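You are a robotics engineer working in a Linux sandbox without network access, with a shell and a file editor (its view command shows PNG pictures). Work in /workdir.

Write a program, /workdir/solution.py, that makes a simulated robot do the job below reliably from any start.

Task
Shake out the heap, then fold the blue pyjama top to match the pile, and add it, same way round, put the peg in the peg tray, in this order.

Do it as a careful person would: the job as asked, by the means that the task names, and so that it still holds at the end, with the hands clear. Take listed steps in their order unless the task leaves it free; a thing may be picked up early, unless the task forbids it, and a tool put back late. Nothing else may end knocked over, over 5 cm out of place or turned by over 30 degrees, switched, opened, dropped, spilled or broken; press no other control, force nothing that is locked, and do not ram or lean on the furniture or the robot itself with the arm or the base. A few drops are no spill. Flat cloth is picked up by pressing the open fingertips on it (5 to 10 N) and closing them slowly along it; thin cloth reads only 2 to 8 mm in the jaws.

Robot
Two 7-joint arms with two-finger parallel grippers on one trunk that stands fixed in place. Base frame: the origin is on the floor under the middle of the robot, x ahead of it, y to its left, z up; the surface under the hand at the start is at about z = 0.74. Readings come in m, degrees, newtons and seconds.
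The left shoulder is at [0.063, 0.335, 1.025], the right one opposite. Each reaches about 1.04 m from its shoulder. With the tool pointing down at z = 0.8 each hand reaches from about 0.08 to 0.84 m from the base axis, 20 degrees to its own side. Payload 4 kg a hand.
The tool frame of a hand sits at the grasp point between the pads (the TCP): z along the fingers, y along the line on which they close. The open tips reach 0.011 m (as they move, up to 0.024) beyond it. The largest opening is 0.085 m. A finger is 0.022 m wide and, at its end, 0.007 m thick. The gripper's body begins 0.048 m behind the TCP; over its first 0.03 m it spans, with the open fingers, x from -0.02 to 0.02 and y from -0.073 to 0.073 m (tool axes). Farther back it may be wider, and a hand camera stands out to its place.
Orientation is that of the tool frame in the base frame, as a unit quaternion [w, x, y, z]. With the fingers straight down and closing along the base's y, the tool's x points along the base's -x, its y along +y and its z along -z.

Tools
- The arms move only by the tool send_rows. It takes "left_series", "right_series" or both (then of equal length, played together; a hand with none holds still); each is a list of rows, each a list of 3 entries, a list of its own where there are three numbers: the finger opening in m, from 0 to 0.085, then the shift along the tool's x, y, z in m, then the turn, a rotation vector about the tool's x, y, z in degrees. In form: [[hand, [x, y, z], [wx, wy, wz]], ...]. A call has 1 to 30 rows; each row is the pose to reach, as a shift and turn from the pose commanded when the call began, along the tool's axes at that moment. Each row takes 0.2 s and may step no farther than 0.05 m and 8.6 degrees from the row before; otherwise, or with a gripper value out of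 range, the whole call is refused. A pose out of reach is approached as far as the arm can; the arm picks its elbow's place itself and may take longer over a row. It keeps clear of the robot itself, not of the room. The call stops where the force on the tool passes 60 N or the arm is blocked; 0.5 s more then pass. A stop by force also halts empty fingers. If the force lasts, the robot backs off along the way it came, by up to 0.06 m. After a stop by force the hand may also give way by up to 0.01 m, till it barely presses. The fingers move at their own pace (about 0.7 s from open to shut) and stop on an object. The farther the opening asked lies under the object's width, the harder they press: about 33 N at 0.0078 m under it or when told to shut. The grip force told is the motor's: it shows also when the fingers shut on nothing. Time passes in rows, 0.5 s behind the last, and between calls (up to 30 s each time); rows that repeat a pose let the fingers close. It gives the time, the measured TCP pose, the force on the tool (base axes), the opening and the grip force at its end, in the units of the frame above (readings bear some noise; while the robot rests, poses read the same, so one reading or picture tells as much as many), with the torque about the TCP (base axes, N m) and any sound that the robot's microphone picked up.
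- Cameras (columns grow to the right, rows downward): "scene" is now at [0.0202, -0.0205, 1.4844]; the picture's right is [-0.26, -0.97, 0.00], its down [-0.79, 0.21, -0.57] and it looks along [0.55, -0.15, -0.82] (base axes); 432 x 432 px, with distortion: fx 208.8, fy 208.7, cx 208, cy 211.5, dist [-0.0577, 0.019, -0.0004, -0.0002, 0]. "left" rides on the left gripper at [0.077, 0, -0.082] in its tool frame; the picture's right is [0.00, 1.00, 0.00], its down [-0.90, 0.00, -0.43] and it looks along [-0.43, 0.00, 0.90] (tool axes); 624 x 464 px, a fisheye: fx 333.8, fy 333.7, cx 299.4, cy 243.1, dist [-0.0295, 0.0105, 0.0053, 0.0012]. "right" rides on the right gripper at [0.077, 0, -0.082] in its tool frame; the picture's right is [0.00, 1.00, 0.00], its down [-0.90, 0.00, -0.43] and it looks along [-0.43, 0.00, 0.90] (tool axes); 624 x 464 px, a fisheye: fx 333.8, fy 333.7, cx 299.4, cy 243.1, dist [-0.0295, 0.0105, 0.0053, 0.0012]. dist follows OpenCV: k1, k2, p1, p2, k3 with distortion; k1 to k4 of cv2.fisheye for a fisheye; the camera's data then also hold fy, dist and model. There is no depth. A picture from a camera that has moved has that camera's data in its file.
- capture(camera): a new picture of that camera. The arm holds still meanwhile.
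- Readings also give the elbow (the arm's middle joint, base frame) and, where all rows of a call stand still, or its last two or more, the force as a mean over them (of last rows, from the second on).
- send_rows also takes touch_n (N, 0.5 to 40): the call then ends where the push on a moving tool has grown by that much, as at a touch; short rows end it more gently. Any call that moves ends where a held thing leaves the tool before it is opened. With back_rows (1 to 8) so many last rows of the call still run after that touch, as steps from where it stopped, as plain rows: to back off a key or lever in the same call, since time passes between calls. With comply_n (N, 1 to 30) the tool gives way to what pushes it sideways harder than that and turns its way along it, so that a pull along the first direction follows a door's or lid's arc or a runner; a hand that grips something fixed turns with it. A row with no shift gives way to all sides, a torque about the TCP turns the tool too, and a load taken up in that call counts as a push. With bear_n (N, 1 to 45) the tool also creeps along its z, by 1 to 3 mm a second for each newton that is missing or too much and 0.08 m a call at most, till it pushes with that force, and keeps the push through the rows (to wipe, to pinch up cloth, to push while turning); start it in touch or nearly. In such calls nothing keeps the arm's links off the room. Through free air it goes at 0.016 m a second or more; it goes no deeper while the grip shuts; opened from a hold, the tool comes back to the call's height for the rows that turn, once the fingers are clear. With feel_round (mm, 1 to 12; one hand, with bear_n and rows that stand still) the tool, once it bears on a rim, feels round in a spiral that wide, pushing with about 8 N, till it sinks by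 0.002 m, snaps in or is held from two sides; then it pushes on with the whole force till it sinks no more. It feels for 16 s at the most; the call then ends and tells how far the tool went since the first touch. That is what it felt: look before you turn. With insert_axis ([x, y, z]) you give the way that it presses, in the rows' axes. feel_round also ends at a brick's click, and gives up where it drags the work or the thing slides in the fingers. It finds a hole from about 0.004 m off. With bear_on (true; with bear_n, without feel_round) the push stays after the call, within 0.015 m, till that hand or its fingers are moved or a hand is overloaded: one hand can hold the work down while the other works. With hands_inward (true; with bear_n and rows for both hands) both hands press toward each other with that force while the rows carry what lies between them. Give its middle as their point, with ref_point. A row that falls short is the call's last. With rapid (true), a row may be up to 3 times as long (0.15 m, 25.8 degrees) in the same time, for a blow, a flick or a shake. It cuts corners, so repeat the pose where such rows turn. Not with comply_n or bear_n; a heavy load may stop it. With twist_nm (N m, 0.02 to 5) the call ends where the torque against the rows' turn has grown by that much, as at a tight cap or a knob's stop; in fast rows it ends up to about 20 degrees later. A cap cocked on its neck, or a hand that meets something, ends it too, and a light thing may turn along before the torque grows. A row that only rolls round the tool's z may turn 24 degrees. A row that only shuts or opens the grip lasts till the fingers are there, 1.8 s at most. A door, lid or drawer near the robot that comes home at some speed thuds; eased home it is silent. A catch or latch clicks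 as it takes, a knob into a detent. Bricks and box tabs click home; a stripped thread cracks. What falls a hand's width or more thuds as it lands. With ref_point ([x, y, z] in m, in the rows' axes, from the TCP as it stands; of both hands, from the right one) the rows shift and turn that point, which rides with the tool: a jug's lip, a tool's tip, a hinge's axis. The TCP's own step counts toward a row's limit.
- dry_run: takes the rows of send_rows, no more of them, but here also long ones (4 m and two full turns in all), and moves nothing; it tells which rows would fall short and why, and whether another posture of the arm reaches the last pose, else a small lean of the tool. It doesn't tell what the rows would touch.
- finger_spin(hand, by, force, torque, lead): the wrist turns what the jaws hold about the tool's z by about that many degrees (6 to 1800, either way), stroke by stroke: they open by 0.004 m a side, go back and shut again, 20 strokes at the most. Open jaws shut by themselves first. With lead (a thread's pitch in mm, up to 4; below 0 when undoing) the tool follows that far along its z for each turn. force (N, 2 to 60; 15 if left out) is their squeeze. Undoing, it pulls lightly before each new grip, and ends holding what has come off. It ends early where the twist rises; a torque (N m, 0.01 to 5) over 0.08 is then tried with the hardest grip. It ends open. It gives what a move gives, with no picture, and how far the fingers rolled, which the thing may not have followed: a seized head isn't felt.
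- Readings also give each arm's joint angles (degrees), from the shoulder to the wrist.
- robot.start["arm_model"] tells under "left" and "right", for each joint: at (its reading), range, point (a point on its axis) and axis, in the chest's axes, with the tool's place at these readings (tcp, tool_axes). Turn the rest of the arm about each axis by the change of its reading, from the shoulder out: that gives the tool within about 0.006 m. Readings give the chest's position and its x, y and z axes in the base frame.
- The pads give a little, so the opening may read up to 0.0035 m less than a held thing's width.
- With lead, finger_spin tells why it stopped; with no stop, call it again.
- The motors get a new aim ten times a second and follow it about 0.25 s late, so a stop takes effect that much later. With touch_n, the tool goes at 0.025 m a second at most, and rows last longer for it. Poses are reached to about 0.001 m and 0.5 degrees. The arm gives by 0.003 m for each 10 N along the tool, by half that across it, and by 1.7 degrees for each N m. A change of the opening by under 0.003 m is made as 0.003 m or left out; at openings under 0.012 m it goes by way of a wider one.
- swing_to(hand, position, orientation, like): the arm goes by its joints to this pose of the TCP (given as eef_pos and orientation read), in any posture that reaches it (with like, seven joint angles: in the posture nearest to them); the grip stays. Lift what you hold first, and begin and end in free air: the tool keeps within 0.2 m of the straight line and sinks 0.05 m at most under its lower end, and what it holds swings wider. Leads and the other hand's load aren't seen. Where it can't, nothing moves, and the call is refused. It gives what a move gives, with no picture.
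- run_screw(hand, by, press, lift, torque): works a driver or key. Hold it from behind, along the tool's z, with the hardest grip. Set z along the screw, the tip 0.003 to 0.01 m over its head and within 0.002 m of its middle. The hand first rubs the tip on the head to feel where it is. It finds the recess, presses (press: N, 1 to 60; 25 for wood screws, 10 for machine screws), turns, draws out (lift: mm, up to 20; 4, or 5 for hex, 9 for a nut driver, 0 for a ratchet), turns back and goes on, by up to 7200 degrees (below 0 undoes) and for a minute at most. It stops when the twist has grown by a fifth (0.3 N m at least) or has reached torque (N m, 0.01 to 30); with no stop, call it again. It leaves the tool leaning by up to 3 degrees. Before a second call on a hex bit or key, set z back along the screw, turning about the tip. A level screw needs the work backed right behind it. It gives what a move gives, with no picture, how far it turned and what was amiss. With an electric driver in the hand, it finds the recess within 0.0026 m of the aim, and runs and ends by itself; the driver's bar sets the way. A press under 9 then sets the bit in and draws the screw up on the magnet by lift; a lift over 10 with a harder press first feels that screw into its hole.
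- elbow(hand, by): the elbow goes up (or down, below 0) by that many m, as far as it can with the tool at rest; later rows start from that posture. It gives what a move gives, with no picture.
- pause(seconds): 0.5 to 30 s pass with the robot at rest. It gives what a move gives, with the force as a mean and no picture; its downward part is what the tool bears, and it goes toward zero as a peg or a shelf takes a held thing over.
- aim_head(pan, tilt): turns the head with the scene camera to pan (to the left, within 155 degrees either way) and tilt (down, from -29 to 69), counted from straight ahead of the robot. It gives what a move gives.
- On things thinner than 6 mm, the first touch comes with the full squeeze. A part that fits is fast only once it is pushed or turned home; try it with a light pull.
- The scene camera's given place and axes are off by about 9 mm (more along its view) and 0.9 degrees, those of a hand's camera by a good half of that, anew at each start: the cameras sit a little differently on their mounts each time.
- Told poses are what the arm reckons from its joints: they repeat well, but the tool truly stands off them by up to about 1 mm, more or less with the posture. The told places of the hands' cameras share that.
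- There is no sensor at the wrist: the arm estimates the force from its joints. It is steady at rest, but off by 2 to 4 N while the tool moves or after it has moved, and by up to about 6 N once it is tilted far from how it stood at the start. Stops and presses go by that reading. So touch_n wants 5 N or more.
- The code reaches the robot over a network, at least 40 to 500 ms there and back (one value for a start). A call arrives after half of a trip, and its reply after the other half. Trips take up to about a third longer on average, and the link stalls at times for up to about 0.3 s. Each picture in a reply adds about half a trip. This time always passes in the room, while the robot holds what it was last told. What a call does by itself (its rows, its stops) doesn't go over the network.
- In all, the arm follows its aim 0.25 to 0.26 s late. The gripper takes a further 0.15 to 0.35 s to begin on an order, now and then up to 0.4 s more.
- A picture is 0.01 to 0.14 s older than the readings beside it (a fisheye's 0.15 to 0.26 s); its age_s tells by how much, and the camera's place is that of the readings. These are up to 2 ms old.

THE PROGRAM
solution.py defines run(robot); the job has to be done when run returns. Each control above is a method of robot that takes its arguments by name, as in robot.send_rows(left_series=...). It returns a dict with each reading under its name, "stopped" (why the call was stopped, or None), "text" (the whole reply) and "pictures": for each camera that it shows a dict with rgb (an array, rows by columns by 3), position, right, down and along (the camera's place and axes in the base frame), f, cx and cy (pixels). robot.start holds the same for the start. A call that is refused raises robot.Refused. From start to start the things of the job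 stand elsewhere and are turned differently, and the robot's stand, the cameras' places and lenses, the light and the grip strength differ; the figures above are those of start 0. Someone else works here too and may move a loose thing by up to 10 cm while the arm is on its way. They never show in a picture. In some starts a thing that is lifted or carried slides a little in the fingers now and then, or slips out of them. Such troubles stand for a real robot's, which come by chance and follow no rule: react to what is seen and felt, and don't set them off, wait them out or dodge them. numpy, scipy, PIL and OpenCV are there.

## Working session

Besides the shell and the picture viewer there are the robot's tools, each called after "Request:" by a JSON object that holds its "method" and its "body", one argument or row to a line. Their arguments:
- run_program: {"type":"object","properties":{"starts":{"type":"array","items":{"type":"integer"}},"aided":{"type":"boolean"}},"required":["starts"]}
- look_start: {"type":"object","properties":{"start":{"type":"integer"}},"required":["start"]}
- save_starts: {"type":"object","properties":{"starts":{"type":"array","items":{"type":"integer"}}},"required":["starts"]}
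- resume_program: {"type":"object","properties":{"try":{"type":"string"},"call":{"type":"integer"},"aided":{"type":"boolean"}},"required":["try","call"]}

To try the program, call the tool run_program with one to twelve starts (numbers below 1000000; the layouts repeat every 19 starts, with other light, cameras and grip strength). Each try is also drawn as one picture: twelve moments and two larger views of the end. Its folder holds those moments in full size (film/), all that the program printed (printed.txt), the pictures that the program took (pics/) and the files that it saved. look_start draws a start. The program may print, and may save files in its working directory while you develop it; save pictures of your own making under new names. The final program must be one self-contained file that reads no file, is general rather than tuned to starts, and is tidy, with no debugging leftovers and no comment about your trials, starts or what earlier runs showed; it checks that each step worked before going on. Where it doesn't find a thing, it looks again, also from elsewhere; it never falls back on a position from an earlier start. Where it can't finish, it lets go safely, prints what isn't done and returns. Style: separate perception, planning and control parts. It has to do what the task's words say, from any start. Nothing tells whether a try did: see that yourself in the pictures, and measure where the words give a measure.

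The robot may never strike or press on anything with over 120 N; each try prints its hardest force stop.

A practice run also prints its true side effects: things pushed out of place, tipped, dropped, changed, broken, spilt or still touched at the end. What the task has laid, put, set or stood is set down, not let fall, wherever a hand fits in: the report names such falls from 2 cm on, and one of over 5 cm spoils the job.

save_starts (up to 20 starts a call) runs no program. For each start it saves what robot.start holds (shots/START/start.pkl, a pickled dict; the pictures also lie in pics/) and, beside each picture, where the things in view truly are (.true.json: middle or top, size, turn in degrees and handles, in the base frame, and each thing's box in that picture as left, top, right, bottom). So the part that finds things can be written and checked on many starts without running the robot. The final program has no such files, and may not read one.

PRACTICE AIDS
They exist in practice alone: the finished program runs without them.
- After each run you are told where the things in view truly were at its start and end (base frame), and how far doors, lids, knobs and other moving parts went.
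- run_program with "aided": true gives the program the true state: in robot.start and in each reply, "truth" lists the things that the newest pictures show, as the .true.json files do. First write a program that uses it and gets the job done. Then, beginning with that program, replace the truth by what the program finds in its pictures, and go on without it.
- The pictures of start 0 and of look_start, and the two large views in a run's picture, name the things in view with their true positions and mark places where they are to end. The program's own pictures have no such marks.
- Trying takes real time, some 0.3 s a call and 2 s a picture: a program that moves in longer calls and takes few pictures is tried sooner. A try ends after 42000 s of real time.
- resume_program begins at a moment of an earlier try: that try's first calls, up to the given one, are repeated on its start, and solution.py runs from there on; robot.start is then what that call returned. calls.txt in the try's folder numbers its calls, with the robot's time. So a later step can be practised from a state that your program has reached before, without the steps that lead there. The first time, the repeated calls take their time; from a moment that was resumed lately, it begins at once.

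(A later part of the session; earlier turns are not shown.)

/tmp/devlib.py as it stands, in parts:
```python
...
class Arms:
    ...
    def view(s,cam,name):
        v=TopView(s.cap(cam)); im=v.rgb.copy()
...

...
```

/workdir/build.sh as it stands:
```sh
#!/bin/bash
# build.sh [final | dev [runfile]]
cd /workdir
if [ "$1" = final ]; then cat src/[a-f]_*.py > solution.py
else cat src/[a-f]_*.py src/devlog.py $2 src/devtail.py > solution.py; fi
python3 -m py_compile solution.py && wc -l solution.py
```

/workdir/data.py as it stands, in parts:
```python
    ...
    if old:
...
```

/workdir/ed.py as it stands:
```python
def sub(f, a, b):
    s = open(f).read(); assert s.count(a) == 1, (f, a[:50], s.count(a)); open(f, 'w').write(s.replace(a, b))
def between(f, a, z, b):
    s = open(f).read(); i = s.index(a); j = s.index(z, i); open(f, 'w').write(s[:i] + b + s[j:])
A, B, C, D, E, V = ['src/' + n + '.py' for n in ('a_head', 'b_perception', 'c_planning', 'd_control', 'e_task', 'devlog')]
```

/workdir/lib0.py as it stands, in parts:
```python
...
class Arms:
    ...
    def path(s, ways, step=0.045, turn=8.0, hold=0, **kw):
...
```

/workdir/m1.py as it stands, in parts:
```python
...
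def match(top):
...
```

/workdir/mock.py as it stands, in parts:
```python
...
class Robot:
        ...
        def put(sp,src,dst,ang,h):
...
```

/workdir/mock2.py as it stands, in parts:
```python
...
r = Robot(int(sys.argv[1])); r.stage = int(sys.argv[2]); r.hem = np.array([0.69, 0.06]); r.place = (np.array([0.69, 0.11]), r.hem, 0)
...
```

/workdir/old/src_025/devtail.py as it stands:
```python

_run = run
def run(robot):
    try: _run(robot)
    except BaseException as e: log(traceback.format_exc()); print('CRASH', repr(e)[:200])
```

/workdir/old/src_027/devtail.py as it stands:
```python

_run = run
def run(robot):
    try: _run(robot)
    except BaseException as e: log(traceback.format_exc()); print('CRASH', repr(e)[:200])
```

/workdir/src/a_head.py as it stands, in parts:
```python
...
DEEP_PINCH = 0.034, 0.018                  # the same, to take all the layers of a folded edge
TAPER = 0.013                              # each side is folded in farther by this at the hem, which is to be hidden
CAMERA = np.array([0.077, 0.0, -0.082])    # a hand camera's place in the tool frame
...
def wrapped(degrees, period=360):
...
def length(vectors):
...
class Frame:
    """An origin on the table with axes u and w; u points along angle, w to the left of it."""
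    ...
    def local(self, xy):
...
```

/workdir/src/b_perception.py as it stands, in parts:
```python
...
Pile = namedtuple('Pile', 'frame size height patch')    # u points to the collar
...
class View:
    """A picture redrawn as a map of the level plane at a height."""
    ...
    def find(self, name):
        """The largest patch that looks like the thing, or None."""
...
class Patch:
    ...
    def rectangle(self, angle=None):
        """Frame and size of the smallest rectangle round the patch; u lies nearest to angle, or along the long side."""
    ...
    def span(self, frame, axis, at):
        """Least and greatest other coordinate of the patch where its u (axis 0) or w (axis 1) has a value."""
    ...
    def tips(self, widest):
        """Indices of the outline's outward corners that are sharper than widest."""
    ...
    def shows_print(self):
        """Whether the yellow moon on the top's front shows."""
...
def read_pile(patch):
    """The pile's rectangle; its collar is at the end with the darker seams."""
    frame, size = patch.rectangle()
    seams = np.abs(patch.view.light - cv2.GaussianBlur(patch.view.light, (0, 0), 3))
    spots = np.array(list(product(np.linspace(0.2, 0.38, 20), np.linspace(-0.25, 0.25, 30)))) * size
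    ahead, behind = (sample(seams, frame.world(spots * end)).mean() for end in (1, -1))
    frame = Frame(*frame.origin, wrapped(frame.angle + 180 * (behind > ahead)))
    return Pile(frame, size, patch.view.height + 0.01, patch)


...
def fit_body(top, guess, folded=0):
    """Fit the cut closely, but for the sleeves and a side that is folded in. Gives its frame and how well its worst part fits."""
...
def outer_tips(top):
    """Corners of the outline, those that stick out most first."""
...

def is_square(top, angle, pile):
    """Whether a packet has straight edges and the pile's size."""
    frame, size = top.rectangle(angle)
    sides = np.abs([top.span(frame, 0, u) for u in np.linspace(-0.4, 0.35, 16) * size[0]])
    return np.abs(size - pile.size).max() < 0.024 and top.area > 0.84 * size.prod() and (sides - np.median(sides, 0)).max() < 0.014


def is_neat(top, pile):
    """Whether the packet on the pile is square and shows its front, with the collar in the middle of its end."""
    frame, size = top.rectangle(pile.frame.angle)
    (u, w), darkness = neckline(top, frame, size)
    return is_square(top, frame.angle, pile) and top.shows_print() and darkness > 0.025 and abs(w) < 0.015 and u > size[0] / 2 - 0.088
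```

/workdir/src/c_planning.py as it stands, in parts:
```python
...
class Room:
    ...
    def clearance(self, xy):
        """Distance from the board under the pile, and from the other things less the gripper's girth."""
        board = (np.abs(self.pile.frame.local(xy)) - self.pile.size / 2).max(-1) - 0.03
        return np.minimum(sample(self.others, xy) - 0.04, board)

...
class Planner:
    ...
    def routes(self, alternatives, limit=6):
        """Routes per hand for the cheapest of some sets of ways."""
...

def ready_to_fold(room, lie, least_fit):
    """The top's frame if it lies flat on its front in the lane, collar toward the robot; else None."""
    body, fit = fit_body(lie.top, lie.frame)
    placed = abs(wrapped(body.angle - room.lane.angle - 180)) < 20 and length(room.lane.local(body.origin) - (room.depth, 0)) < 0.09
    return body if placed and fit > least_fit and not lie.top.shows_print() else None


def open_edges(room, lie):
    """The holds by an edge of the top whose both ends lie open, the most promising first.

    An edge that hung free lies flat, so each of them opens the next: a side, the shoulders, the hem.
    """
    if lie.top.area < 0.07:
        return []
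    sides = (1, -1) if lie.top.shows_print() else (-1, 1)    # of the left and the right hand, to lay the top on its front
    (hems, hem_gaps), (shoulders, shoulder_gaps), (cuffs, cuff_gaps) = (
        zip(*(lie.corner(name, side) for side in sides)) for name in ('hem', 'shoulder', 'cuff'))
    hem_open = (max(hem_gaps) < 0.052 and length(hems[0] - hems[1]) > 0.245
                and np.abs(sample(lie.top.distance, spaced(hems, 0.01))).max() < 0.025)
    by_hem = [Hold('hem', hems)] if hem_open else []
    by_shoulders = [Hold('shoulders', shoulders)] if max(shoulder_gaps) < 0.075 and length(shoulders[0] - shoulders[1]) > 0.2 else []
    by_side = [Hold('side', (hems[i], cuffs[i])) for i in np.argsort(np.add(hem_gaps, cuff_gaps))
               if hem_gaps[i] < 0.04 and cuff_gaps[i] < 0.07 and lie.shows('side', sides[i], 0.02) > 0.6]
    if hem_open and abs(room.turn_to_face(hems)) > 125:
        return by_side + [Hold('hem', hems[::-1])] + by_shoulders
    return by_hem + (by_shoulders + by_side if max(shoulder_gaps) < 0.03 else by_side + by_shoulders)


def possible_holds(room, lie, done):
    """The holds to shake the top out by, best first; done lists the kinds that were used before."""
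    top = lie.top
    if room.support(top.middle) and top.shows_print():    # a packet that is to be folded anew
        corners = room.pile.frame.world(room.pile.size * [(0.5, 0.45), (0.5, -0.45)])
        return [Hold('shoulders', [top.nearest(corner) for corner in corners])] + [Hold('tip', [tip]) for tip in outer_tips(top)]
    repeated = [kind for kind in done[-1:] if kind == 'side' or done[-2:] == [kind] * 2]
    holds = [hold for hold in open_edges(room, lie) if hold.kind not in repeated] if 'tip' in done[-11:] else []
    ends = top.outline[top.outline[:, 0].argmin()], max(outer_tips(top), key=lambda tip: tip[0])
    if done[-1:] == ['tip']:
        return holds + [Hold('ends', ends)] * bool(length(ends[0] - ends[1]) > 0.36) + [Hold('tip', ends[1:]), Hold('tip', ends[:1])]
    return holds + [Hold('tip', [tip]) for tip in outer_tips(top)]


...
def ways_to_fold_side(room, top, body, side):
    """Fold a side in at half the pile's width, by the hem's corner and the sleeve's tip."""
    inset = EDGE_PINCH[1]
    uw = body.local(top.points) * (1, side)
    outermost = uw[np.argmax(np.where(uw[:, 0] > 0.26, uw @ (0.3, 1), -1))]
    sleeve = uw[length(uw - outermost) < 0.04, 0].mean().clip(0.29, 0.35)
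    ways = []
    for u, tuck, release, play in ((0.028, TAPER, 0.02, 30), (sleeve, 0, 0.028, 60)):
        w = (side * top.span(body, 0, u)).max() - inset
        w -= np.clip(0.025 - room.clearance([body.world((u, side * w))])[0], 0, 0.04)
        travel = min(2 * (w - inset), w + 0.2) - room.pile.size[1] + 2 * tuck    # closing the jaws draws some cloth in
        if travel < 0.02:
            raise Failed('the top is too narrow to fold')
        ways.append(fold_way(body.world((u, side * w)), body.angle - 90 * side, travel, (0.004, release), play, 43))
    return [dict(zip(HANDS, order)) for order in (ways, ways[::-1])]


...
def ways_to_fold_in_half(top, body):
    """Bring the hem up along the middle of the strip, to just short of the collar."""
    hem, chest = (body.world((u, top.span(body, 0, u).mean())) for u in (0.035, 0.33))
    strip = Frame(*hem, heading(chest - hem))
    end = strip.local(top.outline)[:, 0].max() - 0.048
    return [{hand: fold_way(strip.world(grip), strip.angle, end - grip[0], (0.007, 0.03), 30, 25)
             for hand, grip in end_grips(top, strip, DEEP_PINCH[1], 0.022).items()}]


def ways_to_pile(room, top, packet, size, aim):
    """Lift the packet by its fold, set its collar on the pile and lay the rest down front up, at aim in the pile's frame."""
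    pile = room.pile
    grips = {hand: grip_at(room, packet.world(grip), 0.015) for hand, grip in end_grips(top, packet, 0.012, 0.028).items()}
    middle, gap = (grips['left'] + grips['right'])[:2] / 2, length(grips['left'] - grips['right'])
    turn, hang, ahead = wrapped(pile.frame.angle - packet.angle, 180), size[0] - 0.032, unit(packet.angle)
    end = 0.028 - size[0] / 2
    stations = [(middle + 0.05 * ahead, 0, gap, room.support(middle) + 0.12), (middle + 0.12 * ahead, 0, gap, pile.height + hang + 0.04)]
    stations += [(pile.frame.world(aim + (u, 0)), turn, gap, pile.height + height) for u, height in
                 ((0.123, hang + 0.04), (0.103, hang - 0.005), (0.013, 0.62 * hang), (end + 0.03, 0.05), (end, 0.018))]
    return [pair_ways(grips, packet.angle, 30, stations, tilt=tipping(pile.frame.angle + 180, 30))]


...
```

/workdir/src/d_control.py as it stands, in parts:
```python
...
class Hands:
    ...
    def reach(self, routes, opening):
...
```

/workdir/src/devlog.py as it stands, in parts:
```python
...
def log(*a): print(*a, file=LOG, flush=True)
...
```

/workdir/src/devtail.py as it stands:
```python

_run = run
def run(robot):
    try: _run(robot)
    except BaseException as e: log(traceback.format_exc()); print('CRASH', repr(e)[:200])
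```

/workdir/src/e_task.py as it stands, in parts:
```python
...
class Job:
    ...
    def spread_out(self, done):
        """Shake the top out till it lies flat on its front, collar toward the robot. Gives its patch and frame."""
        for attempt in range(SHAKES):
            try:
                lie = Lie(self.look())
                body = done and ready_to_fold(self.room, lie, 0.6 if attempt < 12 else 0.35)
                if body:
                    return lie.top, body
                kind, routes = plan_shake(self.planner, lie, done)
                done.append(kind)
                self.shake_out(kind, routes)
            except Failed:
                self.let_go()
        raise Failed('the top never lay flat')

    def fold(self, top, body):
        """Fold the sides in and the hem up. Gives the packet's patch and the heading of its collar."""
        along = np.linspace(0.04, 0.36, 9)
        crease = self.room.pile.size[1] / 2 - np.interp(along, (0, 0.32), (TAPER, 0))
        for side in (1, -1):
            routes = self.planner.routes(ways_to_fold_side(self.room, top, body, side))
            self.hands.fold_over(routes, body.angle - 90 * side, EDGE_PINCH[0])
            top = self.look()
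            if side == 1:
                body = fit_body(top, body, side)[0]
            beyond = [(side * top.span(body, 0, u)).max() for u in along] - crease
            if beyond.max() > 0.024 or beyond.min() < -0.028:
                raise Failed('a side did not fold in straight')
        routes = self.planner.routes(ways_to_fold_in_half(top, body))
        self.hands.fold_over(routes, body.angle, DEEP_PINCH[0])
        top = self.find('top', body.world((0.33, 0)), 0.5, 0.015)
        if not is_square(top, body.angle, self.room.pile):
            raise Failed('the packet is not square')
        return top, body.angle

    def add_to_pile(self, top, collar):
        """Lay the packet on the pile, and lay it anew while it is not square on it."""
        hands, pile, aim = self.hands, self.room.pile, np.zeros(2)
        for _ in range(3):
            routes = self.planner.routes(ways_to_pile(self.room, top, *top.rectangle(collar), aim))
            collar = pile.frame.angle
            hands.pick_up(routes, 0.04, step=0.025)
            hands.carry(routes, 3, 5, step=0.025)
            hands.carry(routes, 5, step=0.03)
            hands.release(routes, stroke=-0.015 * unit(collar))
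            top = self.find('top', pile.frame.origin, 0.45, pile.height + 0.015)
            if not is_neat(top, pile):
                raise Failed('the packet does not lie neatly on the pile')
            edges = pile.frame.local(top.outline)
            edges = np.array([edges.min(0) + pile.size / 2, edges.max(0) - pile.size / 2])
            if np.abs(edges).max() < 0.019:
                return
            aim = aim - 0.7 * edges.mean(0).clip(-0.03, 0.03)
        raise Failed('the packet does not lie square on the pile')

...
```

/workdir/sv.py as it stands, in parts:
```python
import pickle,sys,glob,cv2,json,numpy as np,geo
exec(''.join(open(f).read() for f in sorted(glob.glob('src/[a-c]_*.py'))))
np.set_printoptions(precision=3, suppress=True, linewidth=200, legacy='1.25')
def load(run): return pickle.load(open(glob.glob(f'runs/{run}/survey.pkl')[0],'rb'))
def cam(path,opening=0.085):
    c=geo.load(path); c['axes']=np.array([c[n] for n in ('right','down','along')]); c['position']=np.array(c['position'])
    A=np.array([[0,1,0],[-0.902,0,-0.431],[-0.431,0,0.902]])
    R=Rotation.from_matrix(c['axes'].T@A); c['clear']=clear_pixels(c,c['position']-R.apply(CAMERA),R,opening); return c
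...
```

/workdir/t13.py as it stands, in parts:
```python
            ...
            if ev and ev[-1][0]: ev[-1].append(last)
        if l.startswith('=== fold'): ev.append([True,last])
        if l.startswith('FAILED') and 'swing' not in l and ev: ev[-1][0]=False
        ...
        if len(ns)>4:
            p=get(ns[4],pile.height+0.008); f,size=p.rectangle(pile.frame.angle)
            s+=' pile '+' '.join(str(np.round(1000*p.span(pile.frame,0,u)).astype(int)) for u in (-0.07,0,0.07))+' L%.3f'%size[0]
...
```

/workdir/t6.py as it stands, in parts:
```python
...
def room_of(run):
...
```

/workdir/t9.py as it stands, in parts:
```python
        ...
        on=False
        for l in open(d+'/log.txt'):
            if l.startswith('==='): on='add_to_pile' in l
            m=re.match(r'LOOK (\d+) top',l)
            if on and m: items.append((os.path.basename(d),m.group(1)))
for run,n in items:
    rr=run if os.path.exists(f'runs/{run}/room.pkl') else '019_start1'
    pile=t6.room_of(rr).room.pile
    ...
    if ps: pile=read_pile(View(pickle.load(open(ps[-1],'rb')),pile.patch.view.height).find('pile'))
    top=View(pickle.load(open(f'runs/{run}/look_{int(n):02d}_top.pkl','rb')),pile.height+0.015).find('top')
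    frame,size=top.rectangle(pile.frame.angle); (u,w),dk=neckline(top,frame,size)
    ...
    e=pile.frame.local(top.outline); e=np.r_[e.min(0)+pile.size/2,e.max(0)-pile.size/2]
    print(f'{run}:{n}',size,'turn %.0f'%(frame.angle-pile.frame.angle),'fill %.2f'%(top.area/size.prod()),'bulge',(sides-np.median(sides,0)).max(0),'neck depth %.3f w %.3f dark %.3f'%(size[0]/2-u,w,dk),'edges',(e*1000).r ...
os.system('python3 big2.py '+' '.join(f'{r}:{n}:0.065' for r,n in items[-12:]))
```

View /workdir/view/a.png

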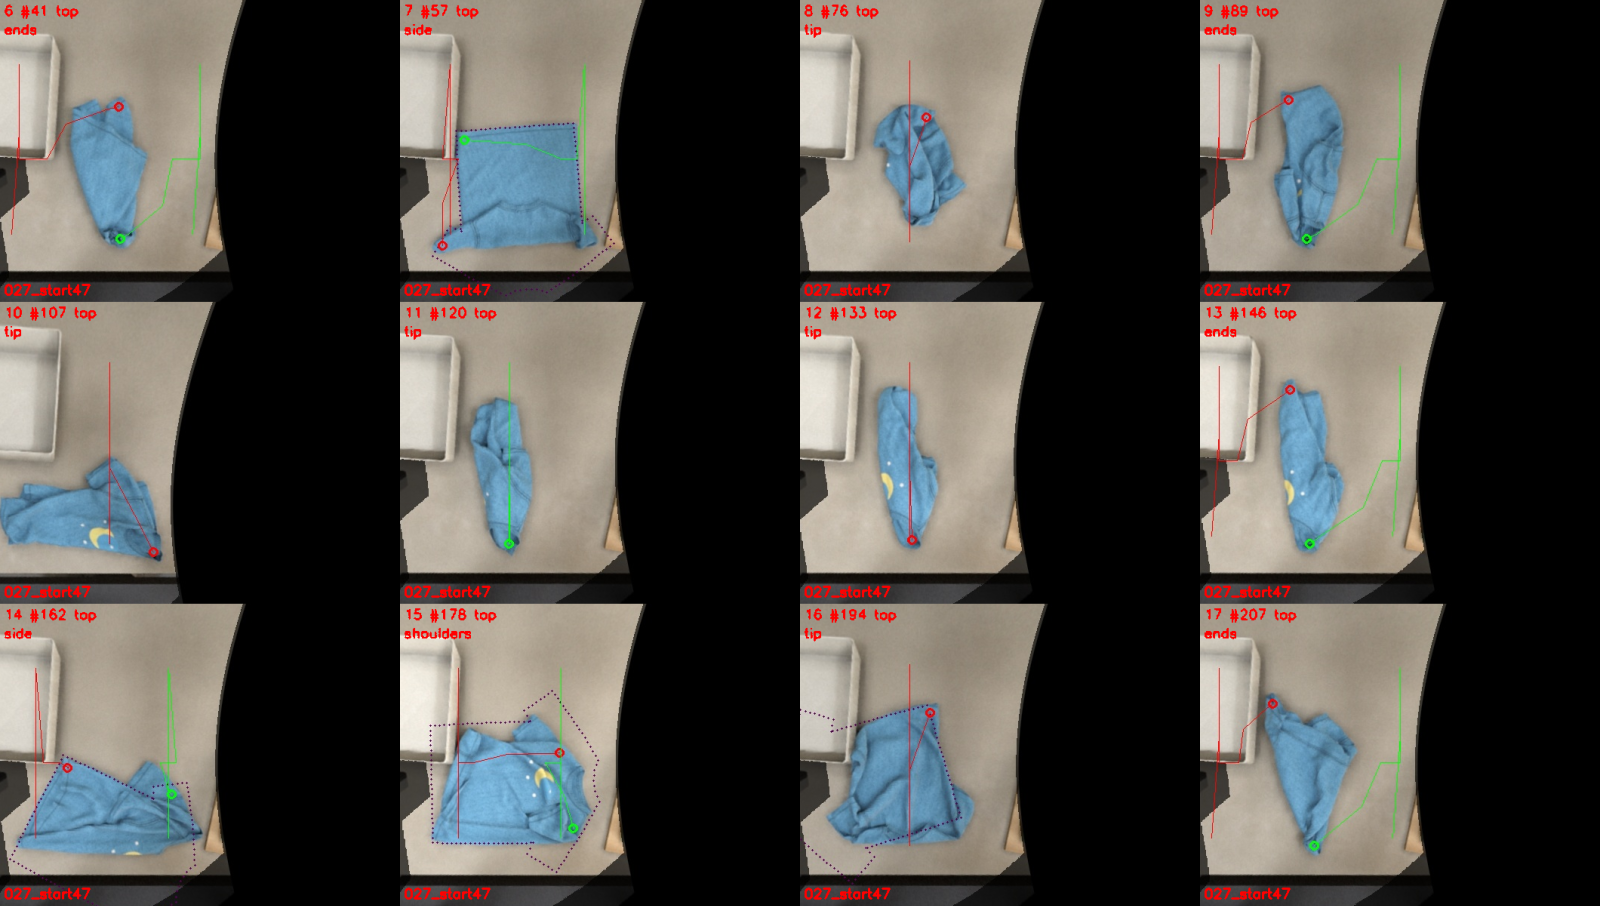

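```bash
cd /workdir && python3 - <<'EOF'
from ed import *
between(C, "def ready_to_fold(room, lie, least_fit):", "def open_edges(", '''def ready_to_fold(planner, lie, least_fit):
    """The top's frame if it lies flat on its front in the lane, collar toward the robot and both sides in reach; else None."""
    room = planner.room
    body, fit = fit_body(lie.top, lie.frame)
    placed = abs(wrapped(body.angle - room.lane.angle - 180)) < 20 and length(room.lane.local(body.origin) - (room.depth, 0)) < 0.09
    if placed and fit > least_fit and not lie.top.shows_print():
        with suppress(Failed):
            for side in (1, -1):
                planner.routes(ways_to_fold_side(room, lie.top, body, side), limit=4.5)
            return body
    return None


''')
sub(E, "ready_to_fold(self.room, lie,", "ready_to_fold(self.planner, lie,")
sub(C, "hem_open = (max(hem_gaps) < 0.052 and", "hem_open = (lie.top.area > 0.09 and max(hem_gaps) < 0.052 and")
sub(C, "    ends = top.outline[top.outline[:, 0].argmin()], max(outer_tips(top), key=lambda tip: tip[0])\n",
 "    near = top.outline[room.lane.local(top.outline)[:, 0].argmin()]\n"
 "    reach = length(top.outline - near)\n"
 "    reach[top.tips(120)] += 0.04\n"
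 "    ends = near, top.outline[reach.argmax()]\n")
sub(A, "TAPER = 0.013                              # each side is folded in farther by this at the hem, which is to be hidden",
       "TUCK = 0.015, 0.005                        # how far inside the pile's width a side is folded, at the hem and at the sleeve")
sub(C, "((0.028, TAPER, 0.02, 30), (sleeve, 0, 0.028, 60))", "((0.028, TUCK[0], 0.02, 30), (sleeve, TUCK[1], 0.028, 60))")
sub(E, "np.interp(along, (0, 0.32), (TAPER, 0))", "np.interp(along, (0, 0.32), TUCK)")
sub(B, "    return Pile(frame, size, patch.view.height + 0.01, patch)", "    return Pile(frame, size + 0.004, patch.view.height + 0.01, patch)    # its rounded edges lose their colour")
sub(C, "self.pile.size / 2).max(-1) - 0.03\n", "self.pile.size / 2).max(-1) - 0.028\n")
sub(B, ".max() < 0.024 and top.area > 0.84 * size.prod() and (sides - np.median(sides, 0)).max() < 0.014", ".max() < 0.023 and top.area > 0.84 * size.prod() and (sides - np.median(sides, 0)).max() < 0.011")
sub(C, "    end = 0.028 - size[0] / 2\n", "    end = 0.021 - size[0] / 2\n")
sub(C, "((0.123, hang + 0.04), (0.103, hang - 0.005), (0.013, 0.62 * hang),", "((0.116, hang + 0.04), (0.096, hang - 0.005), (0.006, 0.62 * hang),")
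sub(E, "0.45, pile.height + 0.015)", "0.45, pile.height + 0.008)")
sub(E, "np.abs(edges).max() < 0.019", "np.abs(edges).max() < 0.021")
sub('t9.py', "pile.height+0.015", "pile.height+0.008")
EOF
cat > t17.py <<'EOF'
"""packets on the table: size, fill, bulge"""
from sv import *
import t6,re,os
items=[]
for a in sys.argv[1:]:
    for d in sorted(glob.glob('runs/'+a+'*')):
        k=None
        for l in open(d+'/log.txt'):
            if l.startswith('==='): k=0 if l.startswith('=== fold') else None
            m=re.match(r'LOOK (\d+) top',l)
            if k is not None and m:
                k+=1
                if k==3: items.append((os.path.basename(d),m.group(1)))
for run,n in items:
    room=t6.room_of(run if os.path.exists(f'runs/{run}/room.pkl') else '019_start1').room; pile=room.pile
    top=View(pickle.load(open(f'runs/{run}/look_{int(n):02d}_top.pkl','rb')),0.015).find('top')
    frame,size=top.rectangle(180)
    sides = np.abs([top.span(frame, 0, x) for x in np.linspace(-0.4, 0.35, 16) * size[0]])
    print(f'{run}:{n}',size,'diff',size-pile.size,'fill %.2f'%(top.area/size.prod()),'bulge',(sides-np.median(sides,0)).max(0),is_square(top,180,pile))
os.system('python3 big2.py '+' '.join(f'{r}:{n}:0.015' for r,n in items[-12:]))
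EOF
python3 t17.py 027; python3 t9.py 027
```

```text
027_start38:13 [0.214 0.183] diff [-0.011 -0.008] fill 0.92 bulge [0.001 0.001] True
027_start41:12 [0.217 0.176] diff [-0.009 -0.013] fill 0.90 bulge [0.001 0.002] True
027_start44:20 [0.219 0.191] diff [-0.011 -0.001] fill 0.90 bulge [0.002 0.002] True
027_start44:33 [0.222 0.188] diff [-0.009 -0.004] fill 0.84 bulge [0.008 0.001] True
027_start45:13 [0.206 0.194] diff [-0.021  0.005] fill 0.90 bulge [0.002 0.004] True
027_start46:12 [0.214 0.187] diff [-0.017 -0.005] fill 0.92 bulge [0.002 0.005] True
027_start48:13 [0.214 0.179] diff [-0.015 -0.01 ] fill 0.92 bulge [0.003 0.001] True
027_start50:13 [0.212 0.191] diff [-0.016  0.001] fill 0.90 bulge [0.003 0.004] True
027_start51:14 [0.211 0.164] diff [-0.015 -0.025] fill 0.93 bulge [0.002 0.001] False
027_start38:15 [0.222 0.19 ] turn 1 fill 0.90 bulge [0.006 0.001] neck depth 0.057 w 0.012 dark 0.051 edges [ 5 -3  1 -4] True
027_start41:14 [0.23  0.187] turn -4 fill 0.89 bulge [0.004 0.004] neck depth 0.063 w 0.002 dark 0.047 edges [-3 -1 -2  0] True
027_start44:22 [0.234 0.22 ] turn -0 fill 0.88 bulge [0.007 0.005] neck depth 0.061 w 0.004 dark 0.047 edges [ -3 -14  -2  12] False
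027_start44:35 [0.221 0.197] turn -5 fill 0.89 bulge [0.005 0.007] neck depth 0.053 w -0.004 dark 0.050 edges [-14  -3 -16   5] True
027_start45:15 [0.236 0.204] turn 0 fill 0.89 bulge [0.006 0.002] neck depth 0.061 w 0.012 dark 0.058 edges [ 10 -15  17  -2] True
027_start46:14 [0.23  0.202] turn 2 fill 0.89 bulge [0.007 0.002] neck depth 0.051 w -0.004 dark 0.050 edges [10 -7 10  0] True
027_start48:15 [0.227 0.204] turn -2 fill 0.85 bulge [0.005 0.013] neck depth 0.045 w -0.012 dark 0.044 edges [14 -3 11 11] False
027_start50:15 [0.233 0.208] turn -6 fill 0.87 bulge [0.002 0.009] neck depth 0.061 w 0.006 dark 0.045 edges [ 11 -20  17   0] True
027_start50:16 [0.235 0.233] turn -4 fill 0.84 bulge [0.007 0.014] neck depth 0.069 w 0.004 dark 0.042 edges [ -5 -13   1  30] False
027_start51:16 [0.22  0.175] turn -1 fill 0.90 bulge [0.005 0.007] neck depth 0.045 w 0.002 dark 0.067 edges [15  8  7 -7] True
```

```bash
cd /workdir && python3 - <<'EOF'
from ed import *
sub(B, '''def is_square(top, angle, pile):
    """Whether a packet has straight edges and the pile's size."""''', '''def is_square(top, angle, wanted):
    """Whether a packet has straight edges and the size that is wanted."""''')
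sub(B, "np.abs(size - pile.size).max() < 0.023", "np.abs(size - wanted).max() < 0.023")
sub(B, "return is_square(top, frame.angle, pile) and", "return is_square(top, frame.angle, pile.size) and")
sub(E, "        if not is_square(top, body.angle, self.room.pile):", "        if not is_square(top, body.angle, self.room.pile.size - 0.011):    # it spreads a little when it is carried")
sub(C, "pile.height + hang + 0.04)]", "pile.height + hang + 0.065)]")
sub(C, "((0.116, hang + 0.04),", "((0.122, hang + 0.065),")
sub(C, "[:, 0].max() - 0.048", "[:, 0].max() - 0.055")
sub('t17.py', "is_square(top,180,pile))", "is_square(top,180,pile.size-0.011))")
EOF
cat mock2.py | head -80; cat mock.py | head -60
```

```text
"""runs solution.py's run() on the mock from a stage"""
import sys, re
src = open('mock.py').read(); exec(src[:src.index("orig=S['Planner']")])
import os; os.makedirs('/tmp/mk', exist_ok=True)
r = Robot(int(sys.argv[1])); r.stage = int(sys.argv[2]); r.hem = np.array([0.69, 0.06]); r.place = (np.array([0.69, 0.11]), r.hem, 0)
r.r.update(time_s=0, text=''); code = open('solution.py').read(); os.chdir('/tmp/mk'); G = {}; exec(code, G); G['run'](r)
print(os.popen("grep -vE '^#' log.txt | cut -c1-250 | tail -%s" % (sys.argv[3] if len(sys.argv) > 3 else 20)).read())
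import sys,glob,time,numpy as np,cv2,geo,functools,traceback
import sv
from sv import Rotation,View,GRID_XY,CORNER,CELL,Frame,unit,CAMERA
S={}; exec(''.join(open(f).read() for f in sorted(glob.glob('src/[a-f]_*.py'))),S)
def sprite(f,name='top',h=0.004):
    v=View(sv.cam(f),h); p=v.find(name); t=np.median(v.rgb[v.seen&(np.abs(v.light)<0.05)&(np.abs(v.blue)<0.05)],0)
    return np.clip(v.rgb/t*TAB,0,255).astype(np.float32),p.mask.astype(np.float32),p
TAB=np.array([200,192,180.])
R='runs/%s/pics/%03d_left.png'
SP=[sprite(R%a) for a in (('006_start0',4),('006_start0',16),('006_start0',33),('013_start0',55),('013_start0',88),('013_start0',102),('013_start0',116))]+[sprite('runs/013_start0/pics/134_right.png','top',0.08)]
d=sv.load('017_start19'); v=View(d['rb'],0.012); PILE=(np.clip(v.rgb/np.median(v.rgb[v.seen&(np.abs(v.light)<0.05)&(np.abs(v.blue)<0.05)],0)*TAB,0,255).astype(np.float32),v.find('pile').mask.astype(np.float32),v.find('pile'))
A=np.array([[0,1,0],[-0.902,0,-0.431],[-0.431,0,0.902]])
class Robot:
    class Refused(Exception): pass
    def __init__(s,i):
        s.start=geo.start(i); s.T=geo.truth(i); s.r={k:v for k,v in s.start.items() if k.startswith(('left','right'))}
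        s.stage=0; s.x0=s.T['blue pyjama top']['centre'][0]-0.257; s.place=(SP[0][2].middle,np.array(s.T['blue pyjama top']['centre'][:2]),0); s.grip={'left':.085,'right':.085}
        s.peg=Frame(*s.T['peg']['centre'][:2],s.T['peg']['yaw']); s.n=0
        y=s.T['folded yellow pyjama top']; s.pile=Frame(*y['centre'][:2],y['yaw']+90); t=s.T.get('peg tray',dict(centre=[0.74,-0.58],yaw=10)); s.tray=Frame(*t['centre'][:2],t['yaw'])
    def pose(s,h): return np.array(s.r[h+'_eef_pos']),Rotation.from_quat(np.roll(s.r[h+'_orientation'],-1))
    def swing_to(s,hand,position,orientation,like):
        arm=S['Arm'](s.start,hand); q=np.array([like]); e=np.linalg.norm(arm.forward(q)[0][0]-position); m=np.minimum(q-arm.low,arm.high-q)[0]
        if e>0.005 or m.min()<0: print('   !swing',hand,np.round(position,2),round(e,3),np.round(like))
        s.r[hand+'_eef_pos']=position; s.r[hand+'_orientation']=orientation; s.n+=1; return dict(s.r,stopped=None)
    def send_rows(s,left_series=None,right_series=None,**kw):
        rel=[]; s.n+=1
        for h,rows in (('left',left_series),('right',right_series)):
            if not rows: continue
            assert len(rows)<=30; k=3 if kw.get('rapid') else 1; last=np.zeros(3),Rotation.identity()
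            for g,a,b in rows:
                cur=np.array(a),Rotation.from_rotvec(b,degrees=True); assert 0<=g<=0.085 and np.linalg.norm(cur[0]-last[0])<=0.05*k and np.degrees((last[1].inv()*cur[1]).magnitude())<=8.6*k; last=cur
            p,Q=s.pose(h); p=p+Q.apply(last[0]); Q=Q*last[1]; s.r[h+'_eef_pos']=p.tolist(); s.r[h+'_orientation']=np.roll(Q.as_quat(),1).tolist()
            if s.grip[h]==0 and g>0: rel.append((p+Q.apply([0,0,0.024]))[:2])
            s.grip[h]=g; s.r[h+'_gripper_width']=g or (0.004 if s.stage<7 else 0.016)
        if rel:
            s.stage+=1; m=np.mean(rel,0); k=s.stage
            if k==1: o=SP[1][2].outline; s.place=(o[o[:,0].argmin()]+(0.02,0),m,0)
            if k==2: s.place=(np.array([0.27,0.11]),m,0)
            if k==3: s.place=(np.array([0.69,0.11]),m,0); s.hem=m
            if k in (4,5,6): s.place=(np.array([0.615,0.1]),s.hem,0)
            if k==7: s.place=(SP[7][2].middle,s.pile.origin,s.pile.angle-2)
            if k==8: s.peg=Frame(*m,s.tray.angle+90)
        return dict(s.r,stopped=None)
    def capture(s,camera):
        c=dict(s.start['pictures'][camera]); p,Q=s.pose(camera); pos=p+Q.apply(CAMERA); ax=Q.apply(A); s.n+=1
        vv,uu=np.indices((464,624)); x,y=(uu-c['cx'])/c['f'],(vv-c['cy'])/c['fy']; td=np.hypot(x,y)+1e-9
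        T=np.linspace(0,1.4,300); th=np.interp(td,T*(1+sum(k*T**(2*n+2) for n,k in enumerate(c['dist']))),T)
        ray=np.dstack([x/td*np.sin(th),y/td*np.sin(th),np.cos(th)])@ax
        at=lambda h: pos[:2]+ray[...,:2]*((0.74+h-pos[2])/np.minimum(ray[...,2:],-1e-3))
        P=at(0); im=np.where((P[...,0]>s.x0)[...,None],TAB,55.)
        tub=np.array(s.T['blue pyjama top']['centre'][:2])+(0.17,0.36); q=np.abs(P-tub)-(0.14,0.11); im[q.max(-1)<0]=(150,145,136); im[q.max(-1)<-0.02]=(225,220,208)
        def put(sp,src,dst,ang,h):
            q=((CORNER-(src+Frame(*dst,ang).local(at(h))))/CELL)[...,::-1].astype(np.float32); m=cv2.remap(sp[1],q,None,1)[...,None]; im[:]=im*(1-m)+m*cv2.remap(sp[0],q,None,1)
        put(PILE,PILE[2].rectangle()[0].origin,s.pile.origin,s.pile.angle-2,0.04)
        im[(np.abs(s.tray.local(at(0.03)))<(0.05,0.065)).all(-1)]=(35,150,145); im[(np.abs(s.peg.local(at(0.012)))<(0.038,0.009)).all(-1)]=(200,45,45)
        k=min(s.stage,7); put(SP[k],*s.place,0.065 if k==7 else 0.004)
        c.update(rgb=cv2.GaussianBlur(im,(0,0),0.7).astype(np.uint8),position=pos,right=ax[0],down=ax[1],along=ax[2]); return dict(pictures={camera:c})
orig=S['Planner'].cheapest; costs=[]
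def ch(self,ways):
    r=orig(self,ways); costs[-1].append(r[0]); return r
```

```bash
cd /workdir && ./build.sh dev && time python3 mock2.py 3 0 40; time python3 mock2.py 0 3 40; df -h /workdir | tail -1; du -sh runs
```

```text
1346 solution.py
/dev/vda        252G  2.4G   79G   3% /
914M	runsTraceback (most recent call last):
  File "/workdir/mock2.py", line 3, in <module>
    src = open('mock.py').read(); exec(src[:src.index("orig=S['Planner']")])
                                  ~~~~^^^^^^^^^^^^^^^^^^^^^^^^^^^^^^^^^^^^^^
  File "<string>", line 10, in <module>
  File "<string>", line 6, in sprite
  File "/workdir/sv.py", line 6, in cam
    c=geo.load(path); c['axes']=np.array([c[n] for n in ('right','down','along')]); c['position']=np.array(c['position'])
  File "/workdir/geo.py", line 23, in load
    c=json.load(open(p+'.json')); c['rgb']=cv2.imread(p+'.png')[...,::-1].copy(); return c
                ~~~~^^^^^^^^^^^
FileNotFoundError: [Errno 2] No such file or directory: 'runs/006_start0/pics/004_left.json'

real	0m0.374s
user	0m0.512s
sys	0m0.053s
Traceback (most recent call last):
  File "/workdir/mock2.py", line 3, in <module>
    src = open('mock.py').read(); exec(src[:src.index("orig=S['Planner']")])
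                                  ~~~~^^^^^^^^^^^^^^^^^^^^^^^^^^^^^^^^^^^^^^
  File "<string>", line 10, in <module>
  File "<string>", line 6, in sprite
  File "/workdir/sv.py", line 6, in cam
    c=geo.load(path); c['axes']=np.array([c[n] for n in ('right','down','along')]); c['position']=np.array(c['position'])
  File "/workdir/geo.py", line 23, in load
    c=json.load(open(p+'.json')); c['rgb']=cv2.imread(p+'.png')[...,::-1].copy(); return c
                ~~~~^^^^^^^^^^^
FileNotFoundError: [Errno 2] No such file or directory: 'runs/006_start0/pics/004_left.json'

real	0m0.349s
user	0m0.488s
sys	0m0.060s
```

```bash
cd /workdir && python3 - <<'EOF'
from ed import *
M='mock.py'
between(M, "def sprite(", "A=np.array", '''import pickle
TAB=np.array([200,192,180.])
def sprite(n,name='top',h=0.004):
    v=View(pickle.load(open('/workdir/runs/027_start46/look_%02d_%s.pkl'%(n,name),'rb')),h); p=v.find(name); t=np.median(v.rgb[v.seen&(np.abs(v.light)<0.05)&(np.abs(v.blue)<0.05)],0)
    return np.clip(v.rgb/t*TAB,0,255).astype(np.float32),p.mask.astype(np.float32),p
SP=[sprite(n) for n in range(5,13)]+[sprite(14,'top',0.058)]; PILE=sprite(2,'pile',0.04)
''')
between(M, "            if k==1: o=", "        return dict(s.r,stopped=None)\n    def capture", '''            s.place=(np.zeros(2),np.zeros(2),0)
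            if k>=8: s.place=(SP[8][2].rectangle()[0].origin,s.pile.origin,s.pile.angle-2)
            if k==9: s.peg=Frame(*m,s.tray.angle+90)
''')
sub(M, "0.004 if s.stage<7 else 0.016", "0.004 if s.stage<8 else 0.016")
sub(M, "k=min(s.stage,7); put(SP[k],*s.place,0.065 if k==7 else 0.004)", "k=min(s.stage,8); put(SP[k],*s.place,0.058 if k==8 else 0.004)")
sub('mock2.py', "; r.hem = np.array([0.69, 0.06]); r.place = (np.array([0.69, 0.11]), r.hem, 0)", "")
EOF
time python3 mock2.py 8 0 90 | cut -c1-200
```

```text
=== survey (after call 0, t=0)
LOOK 1 pile mid [ 0.485 -0.246] area 0.0375 whole True rect [0.222 0.184] 4.8 print 
LOOK 2 pile mid [ 0.485 -0.247] area 0.0375 whole True rect [0.222 0.184] 5.2 print 
LOOK 3 top mid [0.503 0.119] area 0.0277 whole True rect [0.238 0.158] 129.3 print False
ROOM edge 0.246 lane 0.13 -2 pile [ 0.486 -0.247] 5.2 [0.226 0.188] 0.050 err {'left': array([-0.   ,  0.   ,  0.001, -0.001, -0.001, -0.   ]), 'right': array([-0.   ,  0.   , -0.001,  0.   , -0.001, 
LOOK 4 top mid [0.503 0.119] area 0.0277 whole True rect [0.238 0.158] 129.3 print False
   plan ['left'] cost 0.00
   plan ['right'] cost 0.00
=== tip (after call 26, t=0)
   route left [[0.446, 0.196, 0.752], [0.471, 0.173, 1.01], [0.53, 0.12, 1.313], [0.81, 0.11, 1.206], [0.65, 0.116, 0.991], [0.33, 0.127, 0.755]] tilts [0, 0, 0, 29, 47, 6, 0, 0]
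LOOK 5 top mid [0.491 0.117] area 0.0496 whole True rect [0.376 0.178] 166.4 print False
   fit [0.467 0.046] 70.7 fit 0.00
   plan ['left', 'right'] cost 0.07
   plan ['left', 'right'] cost 0.06
=== ends (after call 39, t=0)
   route left [[0.643, 0.138, 0.748], [0.641, 0.161, 0.93], [0.621, 0.248, 1.121], [0.555, 0.282, 1.24], [0.558, 0.359, 1.24], [0.808, 0.351, 1.13], [0.628, 0.357, 0.97], [0.359, 0.386, 0.753]] tilts 
   route right [[0.303, 0.123, 0.748], [0.321, 0.098, 0.93], [0.41, 0.001, 1.12], [0.544, -0.043, 1.242], [0.541, -0.12, 1.242], [0.791, -0.129, 1.132], [0.611, -0.123, 0.97], [0.342, -0.093, 0.753]] 
LOOK 6 top mid [0.443 0.082] area 0.0935 whole True rect [0.438 0.301] 92.0 print False
   fit [0.59  0.073] 178.1 fit 0.00
   plan ['left', 'right'] cost 0.46
=== hem (after call 55, t=0)
   route left [[0.564, 0.206, 0.747], [0.537, 0.211, 0.932], [0.413, 0.238, 1.122], [0.29, 0.263, 1.242], [0.26, 0.264, 1.182], [0.44, 0.258, 1.052], [0.709, 0.248, 0.754]] tilts [12, 12, 11, 11, 11, 
   route right [[0.564, -0.059, 0.747], [0.536, -0.053, 0.932], [0.408, -0.03, 1.122], [0.28, -0.005, 1.242], [0.25, -0.004, 1.182], [0.43, -0.011, 1.052], [0.7, -0.02, 0.755]] tilts [11, 11, 12, 11, 
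LOOK 7 top mid [0.489 0.122] area 0.1269 whole True rect [0.423 0.373] 80.5 print False
   fit [ 0.459 -0.08 ] 80.5 fit 0.88
   plan ['left', 'right'] cost 0.40
=== hem (after call 70, t=0)
   route left [[0.588, -0.072, 0.747], [0.571, -0.033, 0.932], [0.459, 0.138, 1.122], [0.289, 0.258, 1.242], [0.259, 0.259, 1.182], [0.439, 0.253, 1.052], [0.709, 0.244, 0.754]] tilts [11, 12, 11, 12,
   route right [[0.345, -0.038, 0.747], [0.326, -0.04, 0.932], [0.275, -0.045, 1.122], [0.28, -0.001, 1.242], [0.25, 0.0, 1.182], [0.43, -0.006, 1.052], [0.7, -0.015, 0.755]] tilts [11, 11, 11, 12, 11
LOOK 8 top mid [0.509 0.131] area 0.1319 whole True rect [0.431 0.372] 2.4 print False
   fit [0.719 0.141] -176.1 fit 0.94
   plan ['left', 'right'] cost 0.08
   plan ['left', 'right'] cost 0.76
   plan ['left', 'right'] cost 0.46
   plan ['left', 'right'] cost 2.28
=== fold (after call 85, t=0)
   plan ['left', 'right'] cost 0.08
   plan ['left', 'right'] cost 0.76
   route left [[0.701, 0.001, 0.746], [0.7, 0.016, 0.779], [0.697, 0.051, 0.795], [0.695, 0.087, 0.787], [0.694, 0.102, 0.762]] tilts [17, 11, 16, 24, 34, 44, 44]
   route right [[0.39, -0.043, 0.744], [0.389, -0.025, 0.786], [0.386, 0.02, 0.807], [0.383, 0.065, 0.798], [0.381, 0.083, 0.769]] tilts [0, 0, 10, 21, 32, 36, 32]
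LOOK 9 top mid [0.509 0.156] area 0.1057 whole True rect [0.433 0.3  ] 2.7 print False
   fit [0.724 0.126] -177.0 fit 1.00
   plan ['left', 'right'] cost 0.62
   plan ['left', 'right'] cost 2.27
   route left [[0.689, 0.271, 0.746], [0.69, 0.254, 0.781], [0.692, 0.213, 0.799], [0.694, 0.172, 0.791], [0.695, 0.155, 0.764]] tilts [11, 11, 10, 20, 30, 40, 41]
   route right [[0.395, 0.299, 0.744], [0.397, 0.272, 0.802], [0.4, 0.208, 0.829], [0.404, 0.143, 0.814], [0.405, 0.116, 0.768]] tilts [14, 0, 10, 21, 32, 43, 43]
LOOK 10 top mid [0.506 0.116] area 0.0687 whole True rect [0.434 0.188] 179.8 print False
   plan ['left', 'right'] cost 1.69
   route left [[0.706, 0.168, 0.751], [0.654, 0.167, 0.857], [0.529, 0.164, 0.904], [0.405, 0.161, 0.868], [0.353, 0.16, 0.772]] tilts [23, 23, 24, 26, 24, 10, 25]
   route right [[0.712, 0.078, 0.751], [0.66, 0.077, 0.855], [0.533, 0.074, 0.901], [0.407, 0.071, 0.865], [0.355, 0.07, 0.77]] tilts [31, 23, 14, 12, 18, 24, 24]
LOOK 11 top mid [0.422 0.115] area 0.0355 whole True rect [0.211 0.184] 1.3 print False
LOOK 12 pile mid [ 0.485 -0.247] area 0.0375 whole True rect [0.222 0.184] 5.1 print 
=== add_to_pile (after call 131, t=0)
   plan ['left', 'right'] cost 0.58
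   route left [[0.508, 0.177, 0.757], [0.458, 0.175, 0.862], [0.388, 0.174, 1.036], [0.602, -0.178, 1.038], [0.576, -0.18, 0.966], [0.486, -0.188, 0.902], [0.426, -0.193, 0.84], [0.396, -0.196, 0.809]
   route right [[0.512, 0.06, 0.755], [0.462, 0.059, 0.86], [0.392, 0.058, 1.034], [0.614, -0.294, 1.034], [0.588, -0.296, 0.964], [0.498, -0.304, 0.901], [0.438, -0.309, 0.84], [0.408, -0.312, 0.809]
LOOK 13 top mid [ 0.486 -0.245] area 0.0394 whole True rect [0.224 0.196] 6.1 print True
LOOK 14 tray mid [ 0.658 -0.487] area 0.0127 whole True rect [0.129 0.1  ] 16.2 print 
LOOK 15 peg mid [ 0.361 -0.447] area 0.0015 whole True rect [0.078 0.02 ] 142.1 print 
=== move_peg (after call 154, t=0)
   plan ['left'] cost 58.71
   plan ['left'] cost 77.26
   plan ['right'] cost 0.00
   plan ['right'] cost 0.06
LOOK 16 tray mid [ 0.658 -0.487] area 0.0127 whole True rect [0.129 0.1  ] 16.1 print 
LOOK 17 peg mid [ 0.658 -0.487] area 0.0013 whole True rect [0.075 0.018] 15.9 print 
=== let_go (after call 170, t=0)

real	0m14.103s
user	0m14.055s
sys	0m0.601s
```

```bash
cd /workdir && cp -r src old/src_028
```

```text
(no output)
```

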